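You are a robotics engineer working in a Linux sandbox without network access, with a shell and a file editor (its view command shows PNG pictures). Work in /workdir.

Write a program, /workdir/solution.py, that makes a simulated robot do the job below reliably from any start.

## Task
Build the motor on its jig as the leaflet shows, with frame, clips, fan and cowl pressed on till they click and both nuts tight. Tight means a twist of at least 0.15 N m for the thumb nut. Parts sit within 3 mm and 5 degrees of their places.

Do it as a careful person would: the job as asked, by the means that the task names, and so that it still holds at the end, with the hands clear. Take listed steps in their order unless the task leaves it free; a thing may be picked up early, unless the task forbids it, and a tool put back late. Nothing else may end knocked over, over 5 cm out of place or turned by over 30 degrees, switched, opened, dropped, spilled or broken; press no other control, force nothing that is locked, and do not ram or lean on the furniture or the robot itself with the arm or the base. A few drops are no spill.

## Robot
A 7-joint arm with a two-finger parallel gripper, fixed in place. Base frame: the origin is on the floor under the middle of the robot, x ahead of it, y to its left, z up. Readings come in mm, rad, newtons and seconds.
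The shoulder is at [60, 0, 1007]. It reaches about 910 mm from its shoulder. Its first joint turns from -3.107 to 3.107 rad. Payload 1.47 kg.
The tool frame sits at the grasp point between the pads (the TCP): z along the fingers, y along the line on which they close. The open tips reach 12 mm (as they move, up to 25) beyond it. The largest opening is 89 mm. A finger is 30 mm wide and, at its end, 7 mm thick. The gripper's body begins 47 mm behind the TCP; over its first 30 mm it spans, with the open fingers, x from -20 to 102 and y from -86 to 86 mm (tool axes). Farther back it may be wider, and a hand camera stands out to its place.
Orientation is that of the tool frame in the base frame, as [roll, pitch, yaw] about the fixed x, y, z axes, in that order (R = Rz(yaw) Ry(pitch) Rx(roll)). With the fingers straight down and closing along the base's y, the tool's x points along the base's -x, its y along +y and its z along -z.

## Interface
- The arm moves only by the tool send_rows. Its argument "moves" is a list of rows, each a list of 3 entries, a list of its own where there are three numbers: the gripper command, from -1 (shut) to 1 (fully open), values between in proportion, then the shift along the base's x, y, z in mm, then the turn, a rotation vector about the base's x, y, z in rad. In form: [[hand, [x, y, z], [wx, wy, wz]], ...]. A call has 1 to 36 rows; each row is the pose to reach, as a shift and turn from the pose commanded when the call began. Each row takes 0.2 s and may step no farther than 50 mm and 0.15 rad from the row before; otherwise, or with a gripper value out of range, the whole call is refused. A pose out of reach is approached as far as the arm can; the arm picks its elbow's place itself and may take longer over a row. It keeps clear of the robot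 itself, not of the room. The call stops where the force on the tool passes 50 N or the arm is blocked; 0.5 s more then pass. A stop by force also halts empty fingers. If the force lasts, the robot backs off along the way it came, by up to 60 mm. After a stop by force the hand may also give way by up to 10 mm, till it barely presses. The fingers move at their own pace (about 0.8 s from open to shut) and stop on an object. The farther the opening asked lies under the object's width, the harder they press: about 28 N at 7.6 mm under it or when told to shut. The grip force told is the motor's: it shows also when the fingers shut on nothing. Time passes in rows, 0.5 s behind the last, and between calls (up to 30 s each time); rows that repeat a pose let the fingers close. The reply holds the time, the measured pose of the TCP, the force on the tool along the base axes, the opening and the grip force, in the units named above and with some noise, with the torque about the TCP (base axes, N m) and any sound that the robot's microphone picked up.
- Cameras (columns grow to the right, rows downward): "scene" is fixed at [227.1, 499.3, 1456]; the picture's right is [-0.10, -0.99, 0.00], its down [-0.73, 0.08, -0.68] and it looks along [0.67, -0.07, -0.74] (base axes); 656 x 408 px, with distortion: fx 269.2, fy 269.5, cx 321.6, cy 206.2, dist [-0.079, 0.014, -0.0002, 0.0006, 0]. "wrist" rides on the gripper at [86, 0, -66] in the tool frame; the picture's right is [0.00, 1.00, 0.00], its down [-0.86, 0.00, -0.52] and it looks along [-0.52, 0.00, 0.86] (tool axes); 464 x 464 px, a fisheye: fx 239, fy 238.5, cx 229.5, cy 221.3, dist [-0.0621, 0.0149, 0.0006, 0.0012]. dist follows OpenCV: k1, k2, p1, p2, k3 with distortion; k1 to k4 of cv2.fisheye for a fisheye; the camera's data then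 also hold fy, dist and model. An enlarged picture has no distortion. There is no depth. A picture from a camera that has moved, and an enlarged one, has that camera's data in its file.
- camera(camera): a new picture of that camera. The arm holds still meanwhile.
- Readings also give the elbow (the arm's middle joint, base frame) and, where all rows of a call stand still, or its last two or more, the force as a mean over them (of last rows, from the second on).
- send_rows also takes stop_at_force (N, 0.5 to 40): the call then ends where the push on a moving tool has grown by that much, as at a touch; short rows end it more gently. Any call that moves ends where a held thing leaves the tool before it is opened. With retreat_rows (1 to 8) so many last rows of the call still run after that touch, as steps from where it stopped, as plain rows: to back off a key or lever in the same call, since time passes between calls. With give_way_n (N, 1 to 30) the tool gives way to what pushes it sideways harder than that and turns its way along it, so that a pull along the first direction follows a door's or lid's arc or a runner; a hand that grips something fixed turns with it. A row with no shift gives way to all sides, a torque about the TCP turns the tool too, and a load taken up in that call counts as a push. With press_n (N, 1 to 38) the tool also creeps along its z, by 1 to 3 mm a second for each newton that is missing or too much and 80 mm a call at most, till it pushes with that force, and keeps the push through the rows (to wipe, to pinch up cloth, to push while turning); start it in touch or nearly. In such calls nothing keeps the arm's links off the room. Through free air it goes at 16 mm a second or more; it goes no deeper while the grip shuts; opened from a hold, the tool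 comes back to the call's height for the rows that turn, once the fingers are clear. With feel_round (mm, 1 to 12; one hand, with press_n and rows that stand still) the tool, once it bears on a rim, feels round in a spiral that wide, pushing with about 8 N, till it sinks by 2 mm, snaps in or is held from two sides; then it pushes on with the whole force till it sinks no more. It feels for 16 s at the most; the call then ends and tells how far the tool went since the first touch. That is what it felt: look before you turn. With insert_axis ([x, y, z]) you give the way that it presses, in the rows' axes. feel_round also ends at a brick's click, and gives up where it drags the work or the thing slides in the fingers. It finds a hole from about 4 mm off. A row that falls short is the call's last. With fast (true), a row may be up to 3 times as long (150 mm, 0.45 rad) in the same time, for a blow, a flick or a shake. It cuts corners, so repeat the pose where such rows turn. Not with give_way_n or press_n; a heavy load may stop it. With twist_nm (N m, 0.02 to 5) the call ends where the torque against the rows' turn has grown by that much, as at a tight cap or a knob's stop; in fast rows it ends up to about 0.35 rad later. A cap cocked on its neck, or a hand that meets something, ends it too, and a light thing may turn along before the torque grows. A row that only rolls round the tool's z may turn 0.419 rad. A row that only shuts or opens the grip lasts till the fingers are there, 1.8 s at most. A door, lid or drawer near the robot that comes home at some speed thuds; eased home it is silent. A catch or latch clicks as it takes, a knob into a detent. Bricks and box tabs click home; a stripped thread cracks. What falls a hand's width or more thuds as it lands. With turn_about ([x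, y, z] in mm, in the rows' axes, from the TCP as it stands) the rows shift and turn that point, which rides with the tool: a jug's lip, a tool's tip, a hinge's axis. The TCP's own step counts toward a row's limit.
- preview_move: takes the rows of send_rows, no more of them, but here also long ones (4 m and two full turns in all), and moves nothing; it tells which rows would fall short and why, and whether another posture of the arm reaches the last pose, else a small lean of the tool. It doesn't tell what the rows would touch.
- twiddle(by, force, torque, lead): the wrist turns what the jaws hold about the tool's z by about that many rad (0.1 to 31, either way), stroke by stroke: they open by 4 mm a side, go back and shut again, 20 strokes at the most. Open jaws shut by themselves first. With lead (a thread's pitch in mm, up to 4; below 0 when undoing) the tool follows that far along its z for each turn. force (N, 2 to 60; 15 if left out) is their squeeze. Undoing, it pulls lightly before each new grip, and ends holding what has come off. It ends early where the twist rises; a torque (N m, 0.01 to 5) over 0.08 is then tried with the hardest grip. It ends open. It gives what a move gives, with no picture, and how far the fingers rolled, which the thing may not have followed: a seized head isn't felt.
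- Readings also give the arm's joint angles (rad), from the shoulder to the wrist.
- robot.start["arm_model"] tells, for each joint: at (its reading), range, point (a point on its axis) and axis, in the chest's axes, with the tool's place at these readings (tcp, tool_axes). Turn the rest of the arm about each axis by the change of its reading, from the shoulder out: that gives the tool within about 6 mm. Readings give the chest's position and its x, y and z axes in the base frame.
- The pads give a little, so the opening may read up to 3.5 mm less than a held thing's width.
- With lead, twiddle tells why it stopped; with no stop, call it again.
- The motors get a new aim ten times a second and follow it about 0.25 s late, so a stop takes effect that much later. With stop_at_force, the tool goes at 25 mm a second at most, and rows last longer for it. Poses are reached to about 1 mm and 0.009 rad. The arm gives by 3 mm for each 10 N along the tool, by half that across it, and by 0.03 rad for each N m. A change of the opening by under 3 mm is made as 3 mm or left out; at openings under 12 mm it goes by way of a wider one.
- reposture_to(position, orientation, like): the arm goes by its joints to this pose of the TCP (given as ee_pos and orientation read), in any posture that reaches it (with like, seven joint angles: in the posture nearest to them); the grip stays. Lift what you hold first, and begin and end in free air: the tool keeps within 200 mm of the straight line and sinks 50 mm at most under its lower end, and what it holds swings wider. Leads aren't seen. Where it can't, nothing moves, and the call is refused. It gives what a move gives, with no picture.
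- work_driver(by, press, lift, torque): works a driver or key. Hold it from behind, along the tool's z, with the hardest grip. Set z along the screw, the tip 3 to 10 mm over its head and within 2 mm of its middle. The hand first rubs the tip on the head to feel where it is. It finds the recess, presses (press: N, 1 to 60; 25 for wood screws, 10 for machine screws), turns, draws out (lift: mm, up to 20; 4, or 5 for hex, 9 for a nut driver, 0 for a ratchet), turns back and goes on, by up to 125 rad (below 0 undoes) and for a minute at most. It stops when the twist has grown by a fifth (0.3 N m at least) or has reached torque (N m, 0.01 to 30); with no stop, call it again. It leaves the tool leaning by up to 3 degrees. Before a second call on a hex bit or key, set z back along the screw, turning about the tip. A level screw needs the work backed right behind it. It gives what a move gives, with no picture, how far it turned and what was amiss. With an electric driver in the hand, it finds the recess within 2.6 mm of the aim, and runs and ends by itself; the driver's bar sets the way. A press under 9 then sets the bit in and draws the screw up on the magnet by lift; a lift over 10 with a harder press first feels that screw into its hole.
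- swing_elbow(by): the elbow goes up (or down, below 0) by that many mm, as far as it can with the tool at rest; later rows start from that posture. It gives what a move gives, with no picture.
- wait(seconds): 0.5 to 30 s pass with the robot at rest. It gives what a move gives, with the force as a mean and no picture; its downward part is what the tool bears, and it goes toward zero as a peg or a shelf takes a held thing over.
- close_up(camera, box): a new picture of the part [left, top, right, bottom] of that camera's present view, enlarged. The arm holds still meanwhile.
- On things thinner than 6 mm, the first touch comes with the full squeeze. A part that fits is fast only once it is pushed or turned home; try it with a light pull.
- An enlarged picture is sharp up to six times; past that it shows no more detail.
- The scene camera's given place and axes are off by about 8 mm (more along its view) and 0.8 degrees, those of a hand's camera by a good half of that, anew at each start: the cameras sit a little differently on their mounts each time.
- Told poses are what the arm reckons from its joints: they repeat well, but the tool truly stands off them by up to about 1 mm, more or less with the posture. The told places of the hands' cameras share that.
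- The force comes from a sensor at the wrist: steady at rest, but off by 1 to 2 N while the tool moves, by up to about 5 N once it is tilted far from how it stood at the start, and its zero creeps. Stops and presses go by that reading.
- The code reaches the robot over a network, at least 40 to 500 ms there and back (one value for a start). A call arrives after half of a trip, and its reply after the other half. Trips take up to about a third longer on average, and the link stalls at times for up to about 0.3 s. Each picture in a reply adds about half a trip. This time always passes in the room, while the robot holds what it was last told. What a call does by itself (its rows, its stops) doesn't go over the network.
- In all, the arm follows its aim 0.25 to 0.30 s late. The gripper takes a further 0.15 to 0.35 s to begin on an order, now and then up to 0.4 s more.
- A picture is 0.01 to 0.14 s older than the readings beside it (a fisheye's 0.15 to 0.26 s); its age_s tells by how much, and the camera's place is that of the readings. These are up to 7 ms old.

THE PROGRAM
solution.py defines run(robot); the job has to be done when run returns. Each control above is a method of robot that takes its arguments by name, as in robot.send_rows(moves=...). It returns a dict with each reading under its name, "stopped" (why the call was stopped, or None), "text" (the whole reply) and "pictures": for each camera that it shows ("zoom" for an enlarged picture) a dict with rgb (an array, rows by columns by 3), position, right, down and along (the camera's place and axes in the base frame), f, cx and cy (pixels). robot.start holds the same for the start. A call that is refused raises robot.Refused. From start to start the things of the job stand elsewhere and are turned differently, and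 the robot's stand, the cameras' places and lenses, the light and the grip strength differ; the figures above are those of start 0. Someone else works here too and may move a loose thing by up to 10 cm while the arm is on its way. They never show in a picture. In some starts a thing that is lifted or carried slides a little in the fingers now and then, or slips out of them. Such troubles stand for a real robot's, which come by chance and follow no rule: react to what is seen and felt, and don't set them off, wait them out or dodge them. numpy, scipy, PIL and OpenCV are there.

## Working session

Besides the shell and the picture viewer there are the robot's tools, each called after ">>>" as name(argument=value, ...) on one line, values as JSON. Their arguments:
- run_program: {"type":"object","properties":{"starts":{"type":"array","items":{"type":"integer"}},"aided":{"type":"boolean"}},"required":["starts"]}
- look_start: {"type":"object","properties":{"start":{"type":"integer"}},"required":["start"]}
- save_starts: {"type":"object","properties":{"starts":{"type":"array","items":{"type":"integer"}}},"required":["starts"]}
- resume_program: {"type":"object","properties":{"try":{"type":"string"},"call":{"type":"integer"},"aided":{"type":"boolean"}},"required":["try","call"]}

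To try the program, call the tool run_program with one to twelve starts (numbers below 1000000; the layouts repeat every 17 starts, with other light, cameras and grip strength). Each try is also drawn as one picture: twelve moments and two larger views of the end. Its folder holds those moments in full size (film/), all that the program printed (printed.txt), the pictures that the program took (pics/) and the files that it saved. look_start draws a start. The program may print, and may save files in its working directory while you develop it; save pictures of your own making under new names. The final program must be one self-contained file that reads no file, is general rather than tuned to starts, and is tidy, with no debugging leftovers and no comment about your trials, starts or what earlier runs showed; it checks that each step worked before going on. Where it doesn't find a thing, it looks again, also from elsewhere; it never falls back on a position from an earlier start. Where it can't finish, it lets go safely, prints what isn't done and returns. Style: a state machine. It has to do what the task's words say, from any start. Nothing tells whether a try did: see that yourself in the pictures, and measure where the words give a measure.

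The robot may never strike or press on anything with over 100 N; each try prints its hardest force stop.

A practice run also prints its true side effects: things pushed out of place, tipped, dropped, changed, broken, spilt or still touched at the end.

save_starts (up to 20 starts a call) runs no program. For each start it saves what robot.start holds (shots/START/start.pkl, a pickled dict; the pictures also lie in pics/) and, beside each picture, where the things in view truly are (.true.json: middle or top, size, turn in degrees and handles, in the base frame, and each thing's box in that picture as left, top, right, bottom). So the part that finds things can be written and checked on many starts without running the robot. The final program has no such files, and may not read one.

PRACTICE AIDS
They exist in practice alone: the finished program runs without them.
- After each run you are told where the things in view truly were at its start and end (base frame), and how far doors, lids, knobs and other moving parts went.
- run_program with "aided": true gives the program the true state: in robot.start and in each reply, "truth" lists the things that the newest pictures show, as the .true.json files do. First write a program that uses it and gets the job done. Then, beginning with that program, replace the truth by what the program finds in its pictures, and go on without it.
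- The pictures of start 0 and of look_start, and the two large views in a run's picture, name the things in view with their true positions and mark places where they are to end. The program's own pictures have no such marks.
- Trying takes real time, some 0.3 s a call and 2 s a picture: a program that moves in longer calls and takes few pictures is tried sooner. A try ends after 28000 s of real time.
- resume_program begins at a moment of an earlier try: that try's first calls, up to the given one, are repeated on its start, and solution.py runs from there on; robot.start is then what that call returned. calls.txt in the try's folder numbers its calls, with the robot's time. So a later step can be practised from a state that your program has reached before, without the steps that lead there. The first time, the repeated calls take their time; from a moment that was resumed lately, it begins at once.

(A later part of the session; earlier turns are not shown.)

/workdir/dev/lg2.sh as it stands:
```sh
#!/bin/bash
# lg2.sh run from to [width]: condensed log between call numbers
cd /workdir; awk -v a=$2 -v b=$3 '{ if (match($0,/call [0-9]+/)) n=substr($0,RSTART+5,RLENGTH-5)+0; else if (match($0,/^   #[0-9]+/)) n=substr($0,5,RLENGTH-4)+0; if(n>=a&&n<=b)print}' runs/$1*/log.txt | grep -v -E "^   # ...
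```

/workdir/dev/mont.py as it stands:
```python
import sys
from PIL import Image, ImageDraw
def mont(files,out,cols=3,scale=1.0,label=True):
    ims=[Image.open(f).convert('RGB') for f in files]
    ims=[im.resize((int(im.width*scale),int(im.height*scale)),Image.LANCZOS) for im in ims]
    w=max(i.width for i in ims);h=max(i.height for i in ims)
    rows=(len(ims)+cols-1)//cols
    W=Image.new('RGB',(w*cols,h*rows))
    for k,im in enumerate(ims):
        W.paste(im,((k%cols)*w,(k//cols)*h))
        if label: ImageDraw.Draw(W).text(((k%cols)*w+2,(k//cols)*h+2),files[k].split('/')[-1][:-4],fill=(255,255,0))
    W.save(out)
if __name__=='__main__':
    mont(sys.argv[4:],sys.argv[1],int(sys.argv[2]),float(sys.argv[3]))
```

```bash
cd /workdir; dev/lg2.sh 030_start44 400 710 200 | grep -v -E "identify at|^ fit .* s0\.[0-4]" | head -110; python3 dev/mont.py pics/m.png 4 0.5 runs/030_start44/ov/0252_* runs/030_start44/ov/0314_* runs/030_start44/ov/0339_* runs/030_start44/ov/0367_* runs/030_start44/ov/0369_*
```

```text
== 8 brush survey call 462 real 862
bearing 0.92 [804. 158.] | fan 0.91 [673. 127.] | thumb n 0.91 [709. 1.] | fan end 0.90 [461. 372.] | thumb n 0.90 [794. -2.] | clip 0.89 [630. 75.] | sleeve 0.87 [633. -36.] | clip 0.84 [533. 137.] |
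!! SETBACK choose the fingers cannot get at the brush
== 8 brush search call 487 real 888
 fit 0555_8_brush s0.54 n109 J[-296.75 74.09 -24.53] yaw-47.4 up[ 0.51 56.4 ]
 grasp at [455.54 512.33 773.59] wrist 82 tilt 10 room 1 cost 129 span 13.5 TURN to 90 slant 10 drop 0.0
 #565 6 {'stop': 6} t1166 p[-283.4 84.4 -0.7] F[-0.1 0. 0. ] w25.5
== 8 brush set_down call 567 real 990
 #568 22 t1172 p[-283.7 79.7 0.5] F[ 0.6 1.3 -7.2] w9.2 stops so far: 1, the hardest at 62 N stopped in row 4: the force on the tool passed its limit at 62 N (the readings are from after the stop)
!! SETBACK set_down the brush was lost or held up on the way
== 8 brush put_down call 568 real 993
 #569 13 t1174 p[-283.9 79.7 0.8] F[ 1. 1.3 -6.6] w8.9 stops so far: 2, the hardest at 62 N stopped in row 4: the force on the tool passed its limit at 62 N (the readings are from after the stop)
!! SETBACK put_down the brush was lost or held up on the way
 #570 2 t1175 p[-283.9 79.7 0.8] F[ 1.5 2.2 -7.1] w8.9 stops so far: 2, the hardest at 62 N
== 8 brush put_down call 570 real 994
 #571 13 t1176 p[-282.7 78.9 3.8] F[-0.3 -1. -2.6] w0.0 stops so far: 3, the hardest at 64 N stopped in row 4: the force on the tool passed its limit at 64 N (the readings are from after the stop)
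!! SETBACK put_down the brush was lost or held up on the way
 #572 2 t1177 p[-283.9 78.7 2.6] F[-0.3 0.5 1. ] w0.0 stops so far: 3, the hardest at 64 N
 #573 2 t1178 p[-283.9 78.5 3.5] F[-0.7 -0.3 1.9] w7.8 stops so far: 3, the hardest at 64 N
== 8 brush search call 573 real 995
 #574 21 t1183 p[-339.9 64.7 268. ] F[-0.3 -0.2 -0.1] w88.8 stops so far: 3, the hardest at 64 N
 #576 8 t1186 p[-294.9 -2.3 188.1] F[-0.2 0. -0.2] w88.8 stops so far: 3, the hardest at 64 N
 #578 8 t1188 p[-403.6 -20.2 188.1] F[-0.2 0. -0.2] w88.8 stops so far: 3, the hardest at 64 N
 #580 8 t1193 p[-316.3 12.3 188.2] F[-0.3 -0.2 -0.2] w88.8 stops so far: 3, the hardest at 64 N
 #582 8 t1196 p[-424. -9.2 188. ] F[-0.3 -0.2 -0.2] w88.8 stops so far: 3, the hardest at 64 N
 #584 8 t1200 p[-315.2 32.5 188.3] F[-0.3 0. -0.2] w88.8 stops so far: 3, the hardest at 64 N
 #586 8 t1203 p[-423.4 11.3 187.5] F[-0.3 0. 0. ] w88.8 stops so far: 3, the hardest at 64 N
 #588 9 t1208 p[-339.2 -55.3 267.7] F[-0.3 -0.1 -0.1] w88.8 stops so far: 3, the hardest at 64 N
 #590 9 t1210 p[-294.7 51.8 188.2] F[-0.2 -0.1 -0.1] w88.8 stops so far: 3, the hardest at 64 N
 #592 8 t1213 p[-403.9 35.4 188. ] F[-0.2 -0.2 0. ] w88.8 stops so far: 3, the hardest at 64 N
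 fit 0593_8_brush s0.50 n109 J[-297.35 74.15 -29.42] yaw-89.5 up[ 0.37 57.27]
 grasp at [451.81 532.47 768.62] wrist -9 tilt 14 room -2 cost 176 span 14.5 TURN to 90 slant 15 drop 0.0
 #594 12 t1231 p[-298.3 90.3 19.1] F[-0.3 -0.2 -0.3] w20.4 stops so far: 3, the hardest at 64 N
 #596 5 t1232 p[-297. 87.8 19.4] F[-0.2 -0.1 -0.2] w20.4 stops so far: 3, the hardest at 64 N
 #597 5 t1234 p[-296.6 87.1 19.3] F[-0.3 -0.2 -0.2] w20.4 stops so far: 3, the hardest at 64 N
 fit 0598_0_brush s0.56 n80 J[-302.01 71.19 -28.99] yaw48.1 up[ 2.39 57.24]
 #599 5 t1236 p[-299.4 86.4 19.2] F[-0.1 -0.5 -0.2] w20.4 stops so far: 3, the hardest at 64 N
 #600 5 t1238 p[-301.1 85.6 19.3] F[-0.5 -0.2 0. ] w20.4 stops so far: 3, the hardest at 64 N
 #601 5 t1239 p[-301.5 85.9 19.4] F[-0.3 -0.1 -0.2] w20.4 stops so far: 3, the hardest at 64 N
 #602 8 {'stop': 6} t1241 p[-302.1 92.3 0.9] F[ 0.2 -0.3 0.7] w20.4 stops so far: 3, the hardest at 64 N stopped in row 7:
!! SETBACK pick the fingers met something on their way to the brush
 #603 2 t1243 p[-302.2 92.2 0.8] F[-0.3 -0.3 -0.2] w28.5 stops so far: 3, the hardest at 64 N
== 8 brush search call 603 real 1044
 #604 14 t1246 p[-339.1 64.4 269.5] F[-0.2 -0.2 -0.3] w88.8 stops so far: 3, the hardest at 64 N
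 #606 8 t1248 p[-294. -1.3 189. ] F[-0.3 -0.2 -0.2] w88.4 stops so far: 3, the hardest at 64 N
 #608 8 t1251 p[-185.7 16.5 189.6] F[-0.3 -0.2 -0.1] w88.8 stops so far: 3, the hardest at 64 N
 #610 8 t1256 p[-316.4 14.1 189.2] F[-0.2 -0.2 -0.1] w88.8 stops so far: 3, the hardest at 64 N
 #612 8 t1258 p[-208.4 35.4 189.3] F[-0.5 -0.1 -0.2] w88.8 stops so far: 3, the hardest at 64 N
 #614 8 t1263 p[-314.3 32.3 189.2] F[-0.2 -0.1 -0.1] w88.8 stops so far: 3, the hardest at 64 N
 #616 8 t1266 p[-206.2 53.1 189. ] F[-0.4 -0.2 -0.2] w88.8 stops so far: 3, the hardest at 64 N
 #618 10 t1271 p[-337.8 -54.9 269.3] F[-0.3 -0.2 -0.2] w88.8 stops so far: 3, the hardest at 64 N
 #620 9 t1274 p[-293.4 52.7 189. ] F[-0.3 0.1 0. ] w88.8 stops so far: 3, the hardest at 64 N
 #622 8 t1276 p[-184.9 69.4 188.7] F[-0.2 0. -0.1] w88.8 stops so far: 3, the hardest at 64 N
 fit 0623_8_brush s0.54 n109 J[-296.77 73.75 -24.1 ] yaw-174.0 up[ 0.2 56.48]
 grasp at [456.9 509.38 772.43] wrist 78 tilt 29 room 3 cost 128 span 13.5 TURN to 90 slant 30 drop 0.0
 #624 23 t1292 p[-269.2 86.7 13.9] F[-0.3 0. -0.3] w25.5 stops so far: 3, the hardest at 64 N
 fit 0625_9_brush s0.62 n96 J[-297.19 74.6 -23.43] yaw-175.6 up[ 0.49 56.77]
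 #626 5 t1294 p[-269.3 86.8 13.2] F[-0.3 0. -0.2] w25.5 stops so far: 3, the hardest at 64 N
 #627 5 t1295 p[-269.6 86.7 13.6] F[-0.4 -0.1 -0.3] w25.5 stops so far: 3, the hardest at 64 N
 #628 6 {'stop': 6} t1297 p[-277.6 83.7 -1.7] F[-0.3 -0.1 -0.1] w25.5 stops so far: 3, the hardest at 64 N
 #629 2 t1299 p[-277.5 83.8 -1.7] F[-0.3 0. -0.1] w0.0 stops so far: 3, the hardest at 64 N
!! SETBACK pick the fingers did not close on the brush
 #630 2 t1300 p[-277.5 83.8 -1.8] F[-0.2 -0.1 -0.2] w8.1 stops so far: 3, the hardest at 64 N
== 8 brush search call 630 real 1091
 #631 24 t1306 p[-338.4 64.8 269.8] F[-0.3 -0.1 -0.1] w88.8 stops so far: 3, the hardest at 64 N
 #633 8 t1308 p[-292.9 -1.5 189.1] F[-0.2 -0.3 -0.2] w88.8 stops so far: 3, the hardest at 64 N
 #635 8 t1311 p[-401.9 -20.1 189.7] F[-0.2 -0.2 -0.3] w88.8 stops so far: 3, the hardest at 64 N
 #637 8 t1316 p[-315.7 14. 189.7] F[-0.3 -0.2 -0.3] w88.8 stops so far: 3, the hardest at 64 N
 #639 8 t1318 p[-423.6 -8.3 189.4] F[-0.2 -0.3 -0.4] w88.8 stops so far: 3, the hardest at 64 N
 #641 8 t1323 p[-313.3 32.7 189.9] F[-0.3 -0.1 -0.3] w88.8 stops so far: 3, the hardest at 64 N
 #643 8 t1325 p[-422.1 11.5 189.4] F[-0.3 -0.1 -0.1] w88.8 stops so far: 3, the hardest at 64 N
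 #645 9 t1331 p[-337.8 -55.3 269.5] F[-0.5 0.1 -0.4] w88.8 stops so far: 3, the hardest at 64 N
 #647 9 t1333 p[-293.2 52.5 189.3] F[-0.5 -0.1 -0.2] w88.8 stops so far: 3, the hardest at 64 N
 #649 8 t1336 p[-402.6 35.4 189.4] F[-0.1 -0.1 -0.1] w88.8 stops so far: 3, the hardest at 64 N
 grasp at [446.73 526.93 772.39] wrist -9 tilt 6 room -2 cost 172 span 14.5 TURN to 90 slant 5 drop 0.0
 #651 12 t1356 p[-296.2 91.2 14.9] F[-0.4 -0.2 -0.2] w20.4 stops so far: 3, the hardest at 64 N
 fit 0652_8_brush s0.56 n65 J[-301.89 85.39 -28.81] yaw-53.8 up[ -0.5 -57.29]
 #653 5 t1358 p[-299.3 89.4 14.8] F[-0.4 -0.2 -0.3] w20.4 stops so far: 3, the hardest at 64 N
 #654 5 t1359 p[-301.2 88.1 14.8] F[-0.4 -0.1 -0.5] w20.4 stops so far: 3, the hardest at 64 N
!! SETBACK approach the brush is not where it was
 #656 2 t1361 p[-301.2 88.1 14.8] F[-0.5 0. -0.3] w28.5 stops so far: 3, the hardest at 64 N
== 8 brush search call 656 real 1143
 #657 13 t1364 p[-338.6 64.7 269.7] F[-0.5 -0.2 -0.4] w88.8 stops so far: 3, the hardest at 64 N
 #659 8 t1367 p[-293.3 -1.5 190.3] F[-0.6 -0.1 -0.2] w88.8 stops so far: 3, the hardest at 64 N
 #661 8 t1369 p[-185. 17.1 189.6] F[-0.4 -0.2 -0.4] w88.8 stops so far: 3, the hardest at 64 N
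 #663 8 t1375 p[-314.9 13. 190.1] F[-0.5 -0.2 -0.2] w88.8 stops so far: 3, the hardest at 64 N
 #665 8 t1377 p[-207.4 34.9 189.9] F[-0.8 -0.3 -0.3] w88.8 stops so far: 3, the hardest at 64 N
 #667 8 t1382 p[-314. 32.9 189.7] F[-0.6 -0.3 -0.2] w88.8 stops so far: 3, the hardest at 64 N
 #669 8 t1385 p[-206.1 53.9 189.9] F[-0.4 -0.1 -0.3] w88.8 stops so far: 3, the hardest at 64 N
 #671 10 t1390 p[-337.9 -54.8 269.3] F[-0.6 -0.2 -0.2] w88.8 stops so far: 3, the hardest at 64 N
 #673 9 t1393 p[-293.9 52.6 189.5] F[-0.6 -0.2 -0.2] w88.8 stops so far: 3, the hardest at 64 N
 #675 8 t1395 p[-184.5 69.1 189.6] F[-0.4 0.1 -0.2] w88.8 stops so far: 3, the hardest at 64 N
 fit 0676_7_brush s0.58 n109 J[-297.24 72.9 -27.81] yaw-96.6 up[ 0. 57.23]
 grasp at [448.71 513.03 775.22] wrist 83 tilt 20 room -1 cost 168 span 13.5 TURN to 90 slant 20 drop 0.0
 #677 22 t1418 p[-293. 82. 22.1] F[-0.8 0.1 -0.1] w19.2 stops so far: 3, the hardest at 64 N
 fit 0678_8_brush s0.52 n109 J[-301.47 87.39 -28.56] yaw-72.5 up[ -0.26 -57.29]
 #679 5 t1420 p[-295.1 81. 21.7] F[-0.6 0. -0.3] w19.2 stops so far: 3, the hardest at 64 N
 #680 5 t1422 p[-296.5 79.8 22. ] F[-0.8 -0.1 -0.3] w19.2 stops so far: 3, the hardest at 64 N
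 #681 5 t1424 p[-297.2 80.4 22. ] F[-0.6 -0.2 -0.3] w19.2 stops so far: 3, the hardest at 64 N
 fit 0682_9_brush s0.60 n109 J[-301.6 87.44 -28.24] yaw-85.1 up[ -0.06 -57.19]
 #683 5 t1425 p[-297.5 78.5 21.6] F[-0.6 0. -0.3] w19.2 stops so far: 3, the hardest at 64 N
 #684 5 t1427 p[-297.7 78.1 22. ] F[-0.5 0.2 -0.1] w19.2 stops so far: 3, the hardest at 64 N
 #685 5 t1429 p[-297.1 77.2 22.4] F[-0.4 -0.1 -0.3] w19.2 stops so far: 3, the hardest at 64 N
 #686 7 {'stop': 6} t1431 p[-290.5 79.3 2.1] F[-1. -0.4 2.2] w19.2 stops so far: 3, the hardest at 64 N
 #687 2 t1432 p[-290.6 75.2 1.4] F[-7.4 -8.1 4.9] w9.6 stops so far: 3, the hardest at 64 N
 #688 2 t1433 p[-290.6 75.2 1.4] F[ 0.3 5.8 -21.1] w9.6 stops so far: 3, the hardest at 64 N
== 8 brush set_down call 688 real 1202
 #689 28 t1438 p[-290.6 75.4 1.6] F[ 0.7 4. -4.1] w9.6 stops so far: 4, the hardest at 64 N stopped in row 4: the force on the tool passed its limit at 63 N (the readings are from after the stop)
!! SETBACK set_down the brush was lost or held up on the way
== 8 brush put_down call 689 real 1207
```

View /workdir/pics/m.png

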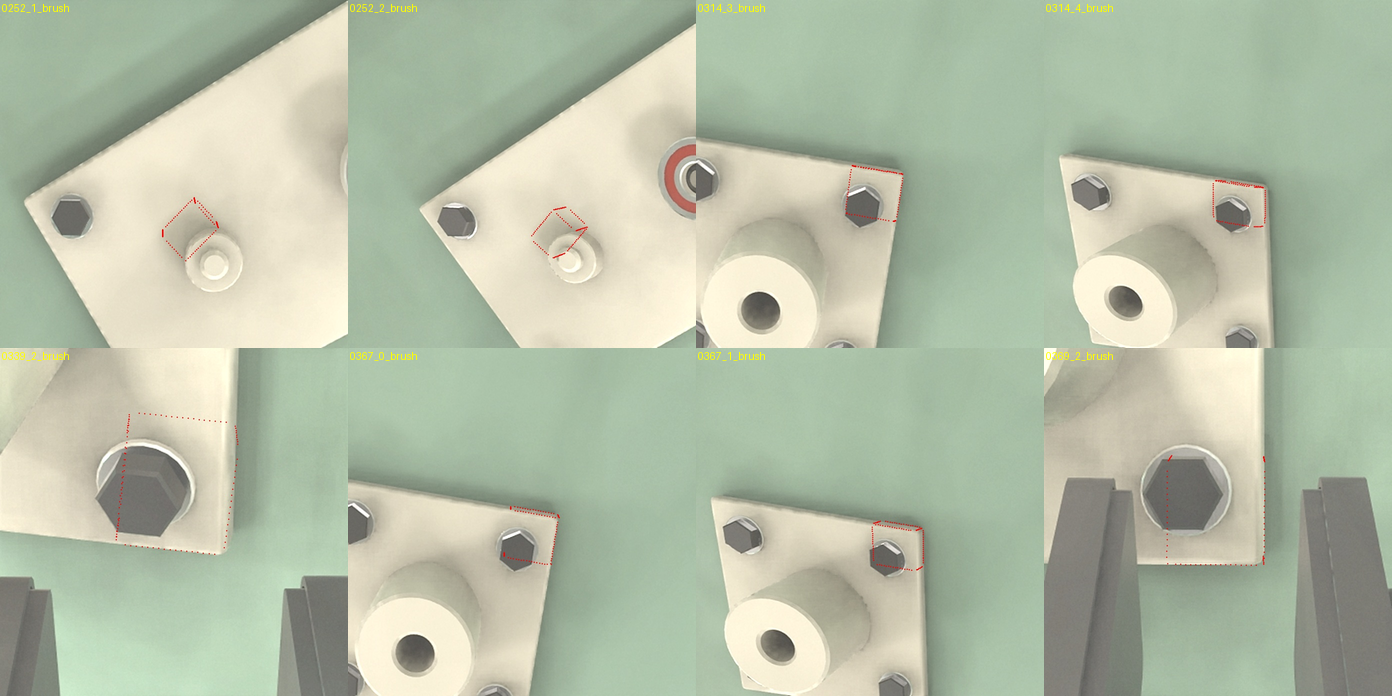

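```bash
cd /workdir; dev/lg2.sh 030_start46 186 212 200 | head -30; echo ------; dev/lg2.sh 030_start48 112 160 200 | head -40; python3 dev/mont.py pics/m.png 4 0.5 runs/030_start46/ov/020[0-9]_* runs/030_start48/ov/01[2-4][0-9]_*
```

```text
 fit 0189_4_armature s0.73 n429 J[ 0.53 -0.1 -20.23] yaw-1.6 up[-0.06 0.02]
 fit 0189_6_armature s0.73 n429 J[ 0.53 -0.1 -20.23] yaw-1.6 up[-0.06 0.02]
== 5 armature count_in call 189 real 311
 grasp at [853.66 103.97 777.02] wrist -33 tilt 28 room 3 cost 39 span 58.0
 fit 0191_7_brushpla s0.84 n232 J[296.94 80.6 -15.92] yaw-0.1 up[-0.01 0.01]
 #192 11 {'stop': 6} t410 p[289. 77.4 2. ] F[ 0.1 0.1 -0.1] w69.4
== 6 brush plate bring call 194 real 316
!! TEST DROP at row 2 of 34
!! SETBACK bring the brush plate was lost or held up on the way
 slip [0. 0. 0.] [ 0. -0. 0.]
== 6 brush plate search call 197 real 320
 identify at [272.08 75.17 -33.54] 13s [0.87, 0.87, 0.87, 0.87, 0.86, 0.86, 0.86, 0.86] tilt 3 bottom 20.4
 fit 0203_9_brushpla s0.82 n514 J[279.97 76.75 -10.91] yaw178.8 up[ 2.78 -0.67]
!! SETBACK choose the fingers cannot get at the brush plate
== 6 brush plate search call 204 real 343
 identify at [284.64 79.74 -33.54] 11s [0.89, 0.89, 0.89, 0.89, 0.86, 0.86, 0.86, 0.86] tilt 1 bottom 19.8
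 fit 0210_1_brushpla s0.56 n490 J[280.41 76.23 -13.04] yaw179.3 up[1.21 0.04]
!! SETBACK choose the fingers cannot get at the brush plate
== 6 brush plate search call 211 real 365
------
== 1 bearing count_in call 112 real 246
 grasp at [523.57 411.88 807.99] wrist -83 tilt 0 room 43 cost 24 span 58.0
 fit 0114_1_frame s0.78 n382 J[-161.74 60.89 -34.17] yaw3.6 up[ 0.05 -0.01]
 #116 18 {'stop': 6} t242 p[-162. 61. 32.8] F[-0.2 -0.2 0.2] w69.6
== 2 frame bring call 118 real 250
!! TEST DROP at row 6 of 17
!! SETBACK bring the frame was lost or held up on the way
 slip [0. 0. 0.] [ 0. -0. -0.]
== 2 frame put_down call 120 real 252
 #122 36 {'stop': 3} t260 p[-179.8 60.7 123.4] F[ 0.4 -0.1 -4. ] w5.7 stopped in row 16
== 2 frame search call 124 real 259
 identify at [-172.15 98.4 -33.95] 26s [0.59, 0.59, 0.56, 0.35, 0.34, 0.32, 0.31, 0.31] tilt 66 bottom -1.3
 fit 0130_3_frame s0.56 n805 J[-173.73 82.56 -8.58] yaw164.9 up[23.3 47.01]
 grasp at [547.16 441.73 794.2 ] wrist -24 tilt 9 room 5 cost 75 span 58.0 TURN to 0 slant 75 drop 5.2
 fit 0132_4_frame s0.55 n760 J[-173.5 82.86 -7.67] yaw165.1 up[23.17 46.87]
 #135 15 {'stop': 6} t300 p[-165.2 98.6 18.9] F[ 0.3 -0.6 0.2] w69.9
== 2 frame set_down call 137 real 299
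 fit 0140_5_frame s0.63 n542 J[-100.37 -119.92 -17.25] yaw-106.1 up[-0.34 -0.08]
 fit 0140_6_frame s0.63 n542 J[-100.5 -119.86 -17.3 ] yaw-106.1 up[-0.26 -0.11]
 #142 5 {'stop': 4} t319 p[ -87.8 -131.7 -1.6] F[-5.7 1.8 -5.4] w57.6
 grasp at [438.62 240.53 807.91] wrist -4 tilt 0 room 36 cost 2 span 58.0
 #145 11 t325 p[ -39. -158.3 326.7] F[-6. 2.3 -0.2] w67.5 heard: thud
 #146 reposture_to t328 p[ -37.8 -158. 326.7] F[-0.1 -0.5 0.1] w67.5
 fit 0148_7_frame s0.01 n384 J[-103.65 -118.87 -33.99] yaw67.4 up[-0.02 0.01]
!! SETBACK approach the frame is not where it was
== 2 frame search call 149 real 316
 identify at [-155.21 195.99 -33.95] 27s [0.49, 0.47, 0.46, 0.46, 0.43, 0.43, 0.4, 0.4] tilt 92 bottom -1.1
 fit 0159_9_frame s0.38 n700 J[-165.49 174.3 -3.67] yaw179.9 up[ 0.09 57.25]
```

View /workdir/pics/m.png

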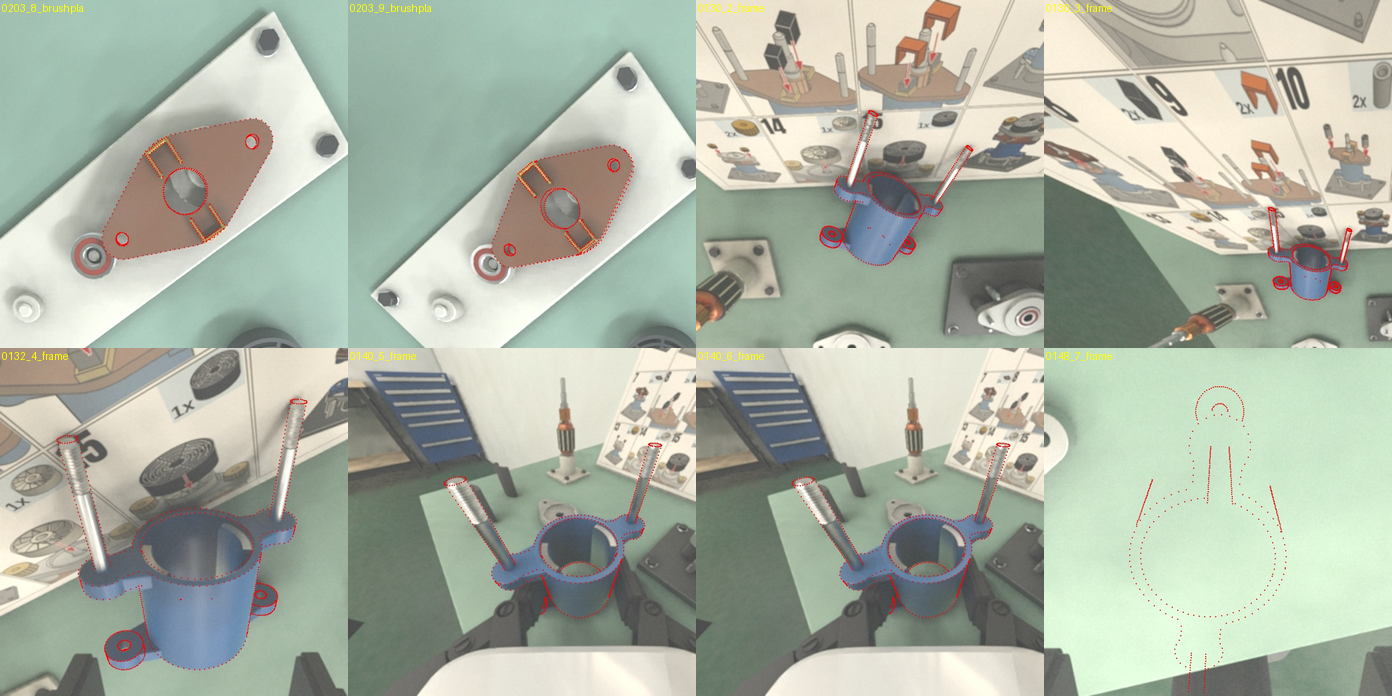

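```bash
cd /workdir; grep -n -E "^   #1(3[7-9]|4[0-7]) " runs/030_start48/log.txt | cut -c1-220; sed -n 138,148p runs/030_start48/calls.txt | cut -c1-200; ls runs/030_start48/st | head -20; cat dev/off.py; ls runs/030_start46/st | sed -n 12,20p
```

```text
179:   #137 2  t303 p[-164.5   99.6   34.2] F[-0.1 -0.1 -5.5] w57.6
181:   #138 36  t313 p[ -87.3 -131.3   34.3] F[-4.5  1.6 -5.1] w57.6
182:   #139 8  t315 p[ -87.5 -131.9   10.4] F[-5.6  2.2 -5.5] w57.6
185:   #141 4  t317 p[ -87.5 -131.6    4.9] F[-6.   1.8 -5.4] w57.6
186:   #142 5 {'stop': 4} t319 p[ -87.8 -131.7   -1.6] F[-5.7  1.8 -5.4] w57.6
187:   #143 2  t320 p[ -87.8 -131.8   -1.3] F[-5.9  1.9 -0.2] w67.5
188:   #144 8  t322 p[ -43.5 -171.8   16.5] F[-5.7  2.7 -3. ] w67.5
193:   #145 11  t325 p[ -39.  -158.3  326.7] F[-6.   2.3 -0.2] w67.5 heard: thud
194:   #146 reposture_to  t328 p[ -37.8 -158.   326.7] F[-0.1 -0.5  0.1] w67.5
195:   #147 12  t332 p[-100.1 -120.   111.3] F[-0.1 -0.2  0.1] w70.5
138 313.1 s send_rows
139 315.3 s send_rows
140 315.4 s close_up
141 317.0 s send_rows
142 318.7 s send_rows
143 320.1 s send_rows
144 322.3 s send_rows
145 325.2 s send_rows
146 328.4 s reposture_to
147 331.6 s send_rows
148 331.7 s close_up
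0044_0_choose.pkl
0057_0_check.pkl
0063_1_choose.pkl
0077_1_choose.pkl
0083_1_set_down.pkl
0092_1_choose.pkl
0106_1_check.pkl
0112_2_choose.pkl
0130_2_choose.pkl
0137_2_set_down.pkl
0144_2_choose.pkl
0221_2_choose.pkl
0294_2_choose.pkl
0367_2_choose.pkl
0440_2_choose.pkl
0513_2_choose.pkl
import sys,pickle,json,glob,time
sys.path.insert(0,'/workdir/dev')
from main import *
np.set_printoptions(precision=2,suppress=True,linewidth=170)
NAMES={'drive end shield':DRIVE_SHIELD,'fan end shield':FAN_SHIELD,'small ball bearing':BEARING,'curved magnet':MAGNET,'small armature':ARMATURE,'brush plate':BRUSH_PLATE,
 'small carbon brush':BRUSH,'spacer sleeve':SLEEVE,'thumb nut':NUT,'brush clip':CLIP,'motor frame':FRAME}
def shape_of(n):
    if n in NAMES: return NAMES[n]
    if 'cowl' in n: return COWL
    if 'fan' in n: return FAN
def truth(s):
    out=[]
    for f in glob.glob(f'/workdir/shots/{s%17}/pics/*.true.json'):
        for t in json.load(open(f))['things']:
            sh=shape_of(t['name'])
            if sh is None: continue
            P=pose((*t['centre'][:2],t['foot_top_z'][0]),t['yaw']*DEG)
            if sh is MAGNET: P=P@shift(y=-17.6)
            if not any(o.shape is sh and gap(o.pose,P)<3 for o in out): out.append(Thing(sh,P))
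    return out
def load(r):
    d=pickle.load(open(f'/workdir/runs/{r}/survey.pkl','rb'))
    views=[View(p,t,w).correct(d['mount'],d['bias']) for c,p,t,w in d['views']]
    cal=[View(p,t,w).correct(d['mount'],d['bias']) for p,t,w in d['cal']]
    return d,views,cal
RUNS=['008_start2','009_start0','009_start7','009_start11','009_start12']
def draw(view,things,k=2):
    im=cv2.resize(view.picture['rgb'][...,::-1],None,fx=k,fy=k,interpolation=cv2.INTER_CUBIC)
    im=np.clip(im*(200/np.percentile(im,99)),0,255).astype(np.uint8).copy()
    for t in things:
        e=view.edges_of(t)
        if len(e)==0: continue
        for p in view.project(carry(t.pose,e[:,:3])):
            cv2.circle(im,(int((p[0]+.5)*k),int((p[1]+.5)*k)),0 if k<2 else 1,(0,0,255),-1)
    return im
def V(run,n):
    f=glob.glob(f'/workdir/runs/{run}*/views/{n:04d}.pkl')[0]
    d=pickle.load(open(f,'rb')); v=View(d['picture'],d['tool'],d['width']).correct(d['mount'],d['bias']); v.reading=d['reading']; v.name=f'{run}:{n}'
    return v
def state(run,pat=''):
    import main
    f=sorted(glob.glob(f'/workdir/runs/{run}*/st/*{pat}*'))[-1]
    class U(pickle.Unpickler):
        def persistent_load(s,k): return None if k=='ROBOT' else HOLDERS[getattr(main,k[2:])] if k[:2]=='H:' else {'PEG':HOLDERS[BEARING],'STAND':HOLDERS[ARMATURE]}.get(k) or getattr(main,k)
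    memo={}
    def fix(o):
        if isinstance(o,dict) and '__cls' in o:
            if id(o) not in memo:
                c=getattr(main,o['__cls']); n=c.__new__(c); memo[id(o)]=n
                n.__dict__.update({k:fix(v) for k,v in o['d'].items()})
            return memo[id(o)]
        if isinstance(o,list): return [fix(x) for x in o]
        if isinstance(o,tuple): return tuple(fix(x) for x in o)
        return o
    job=fix(U(open(f,'rb')).load())[0]; job.__dict__.setdefault('misses',[]); 'leaflet' in job.__dict__ or job.place_leaflet([]); return job
def show(items,cols=3,k=1.4,out='/workdir/pics/m.png',screens=()):
    ims=[]
    for it in items:
        v,things=it if isinstance(it,tuple) else (it,[])
        im=cv2.resize(v.picture['rgb'][...,::-1],None,fx=k,fy=k,interpolation=cv2.INTER_CUBIC)
        im=(np.clip(im/np.percentile(im,99.5),0,1)**0.7*255).astype(np.uint8).copy()
        for t in things:
            if isinstance(t,Thing):
                e=v.edges_of(t,screens); pts=carry(t.pose,e[:,:3]) if len(e) else []
            else: pts=t
            for p in (v.project(pts) if len(pts) else []): cv2.circle(im,(int((p[0]+.5)*k),int((p[1]+.5)*k)),1,(0,0,255),-1)
        cv2.putText(im,v.name,(3,14),0,0.5,(0,255,255),1); ims.append(im)
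    while len(ims)%cols: ims.append(0*ims[0])
    cv2.imwrite(out,np.vstack([np.hstack(ims[i:i+cols]) for i in range(0,len(ims),cols)]))
0168_5_choose.pkl
0183_5_check.pkl
0189_6_choose.pkl
0203_6_choose.pkl
0210_6_choose.pkl
0217_6_choose.pkl
0224_6_choose.pkl
0231_6_choose.pkl
0238_6_choose.pkl
```

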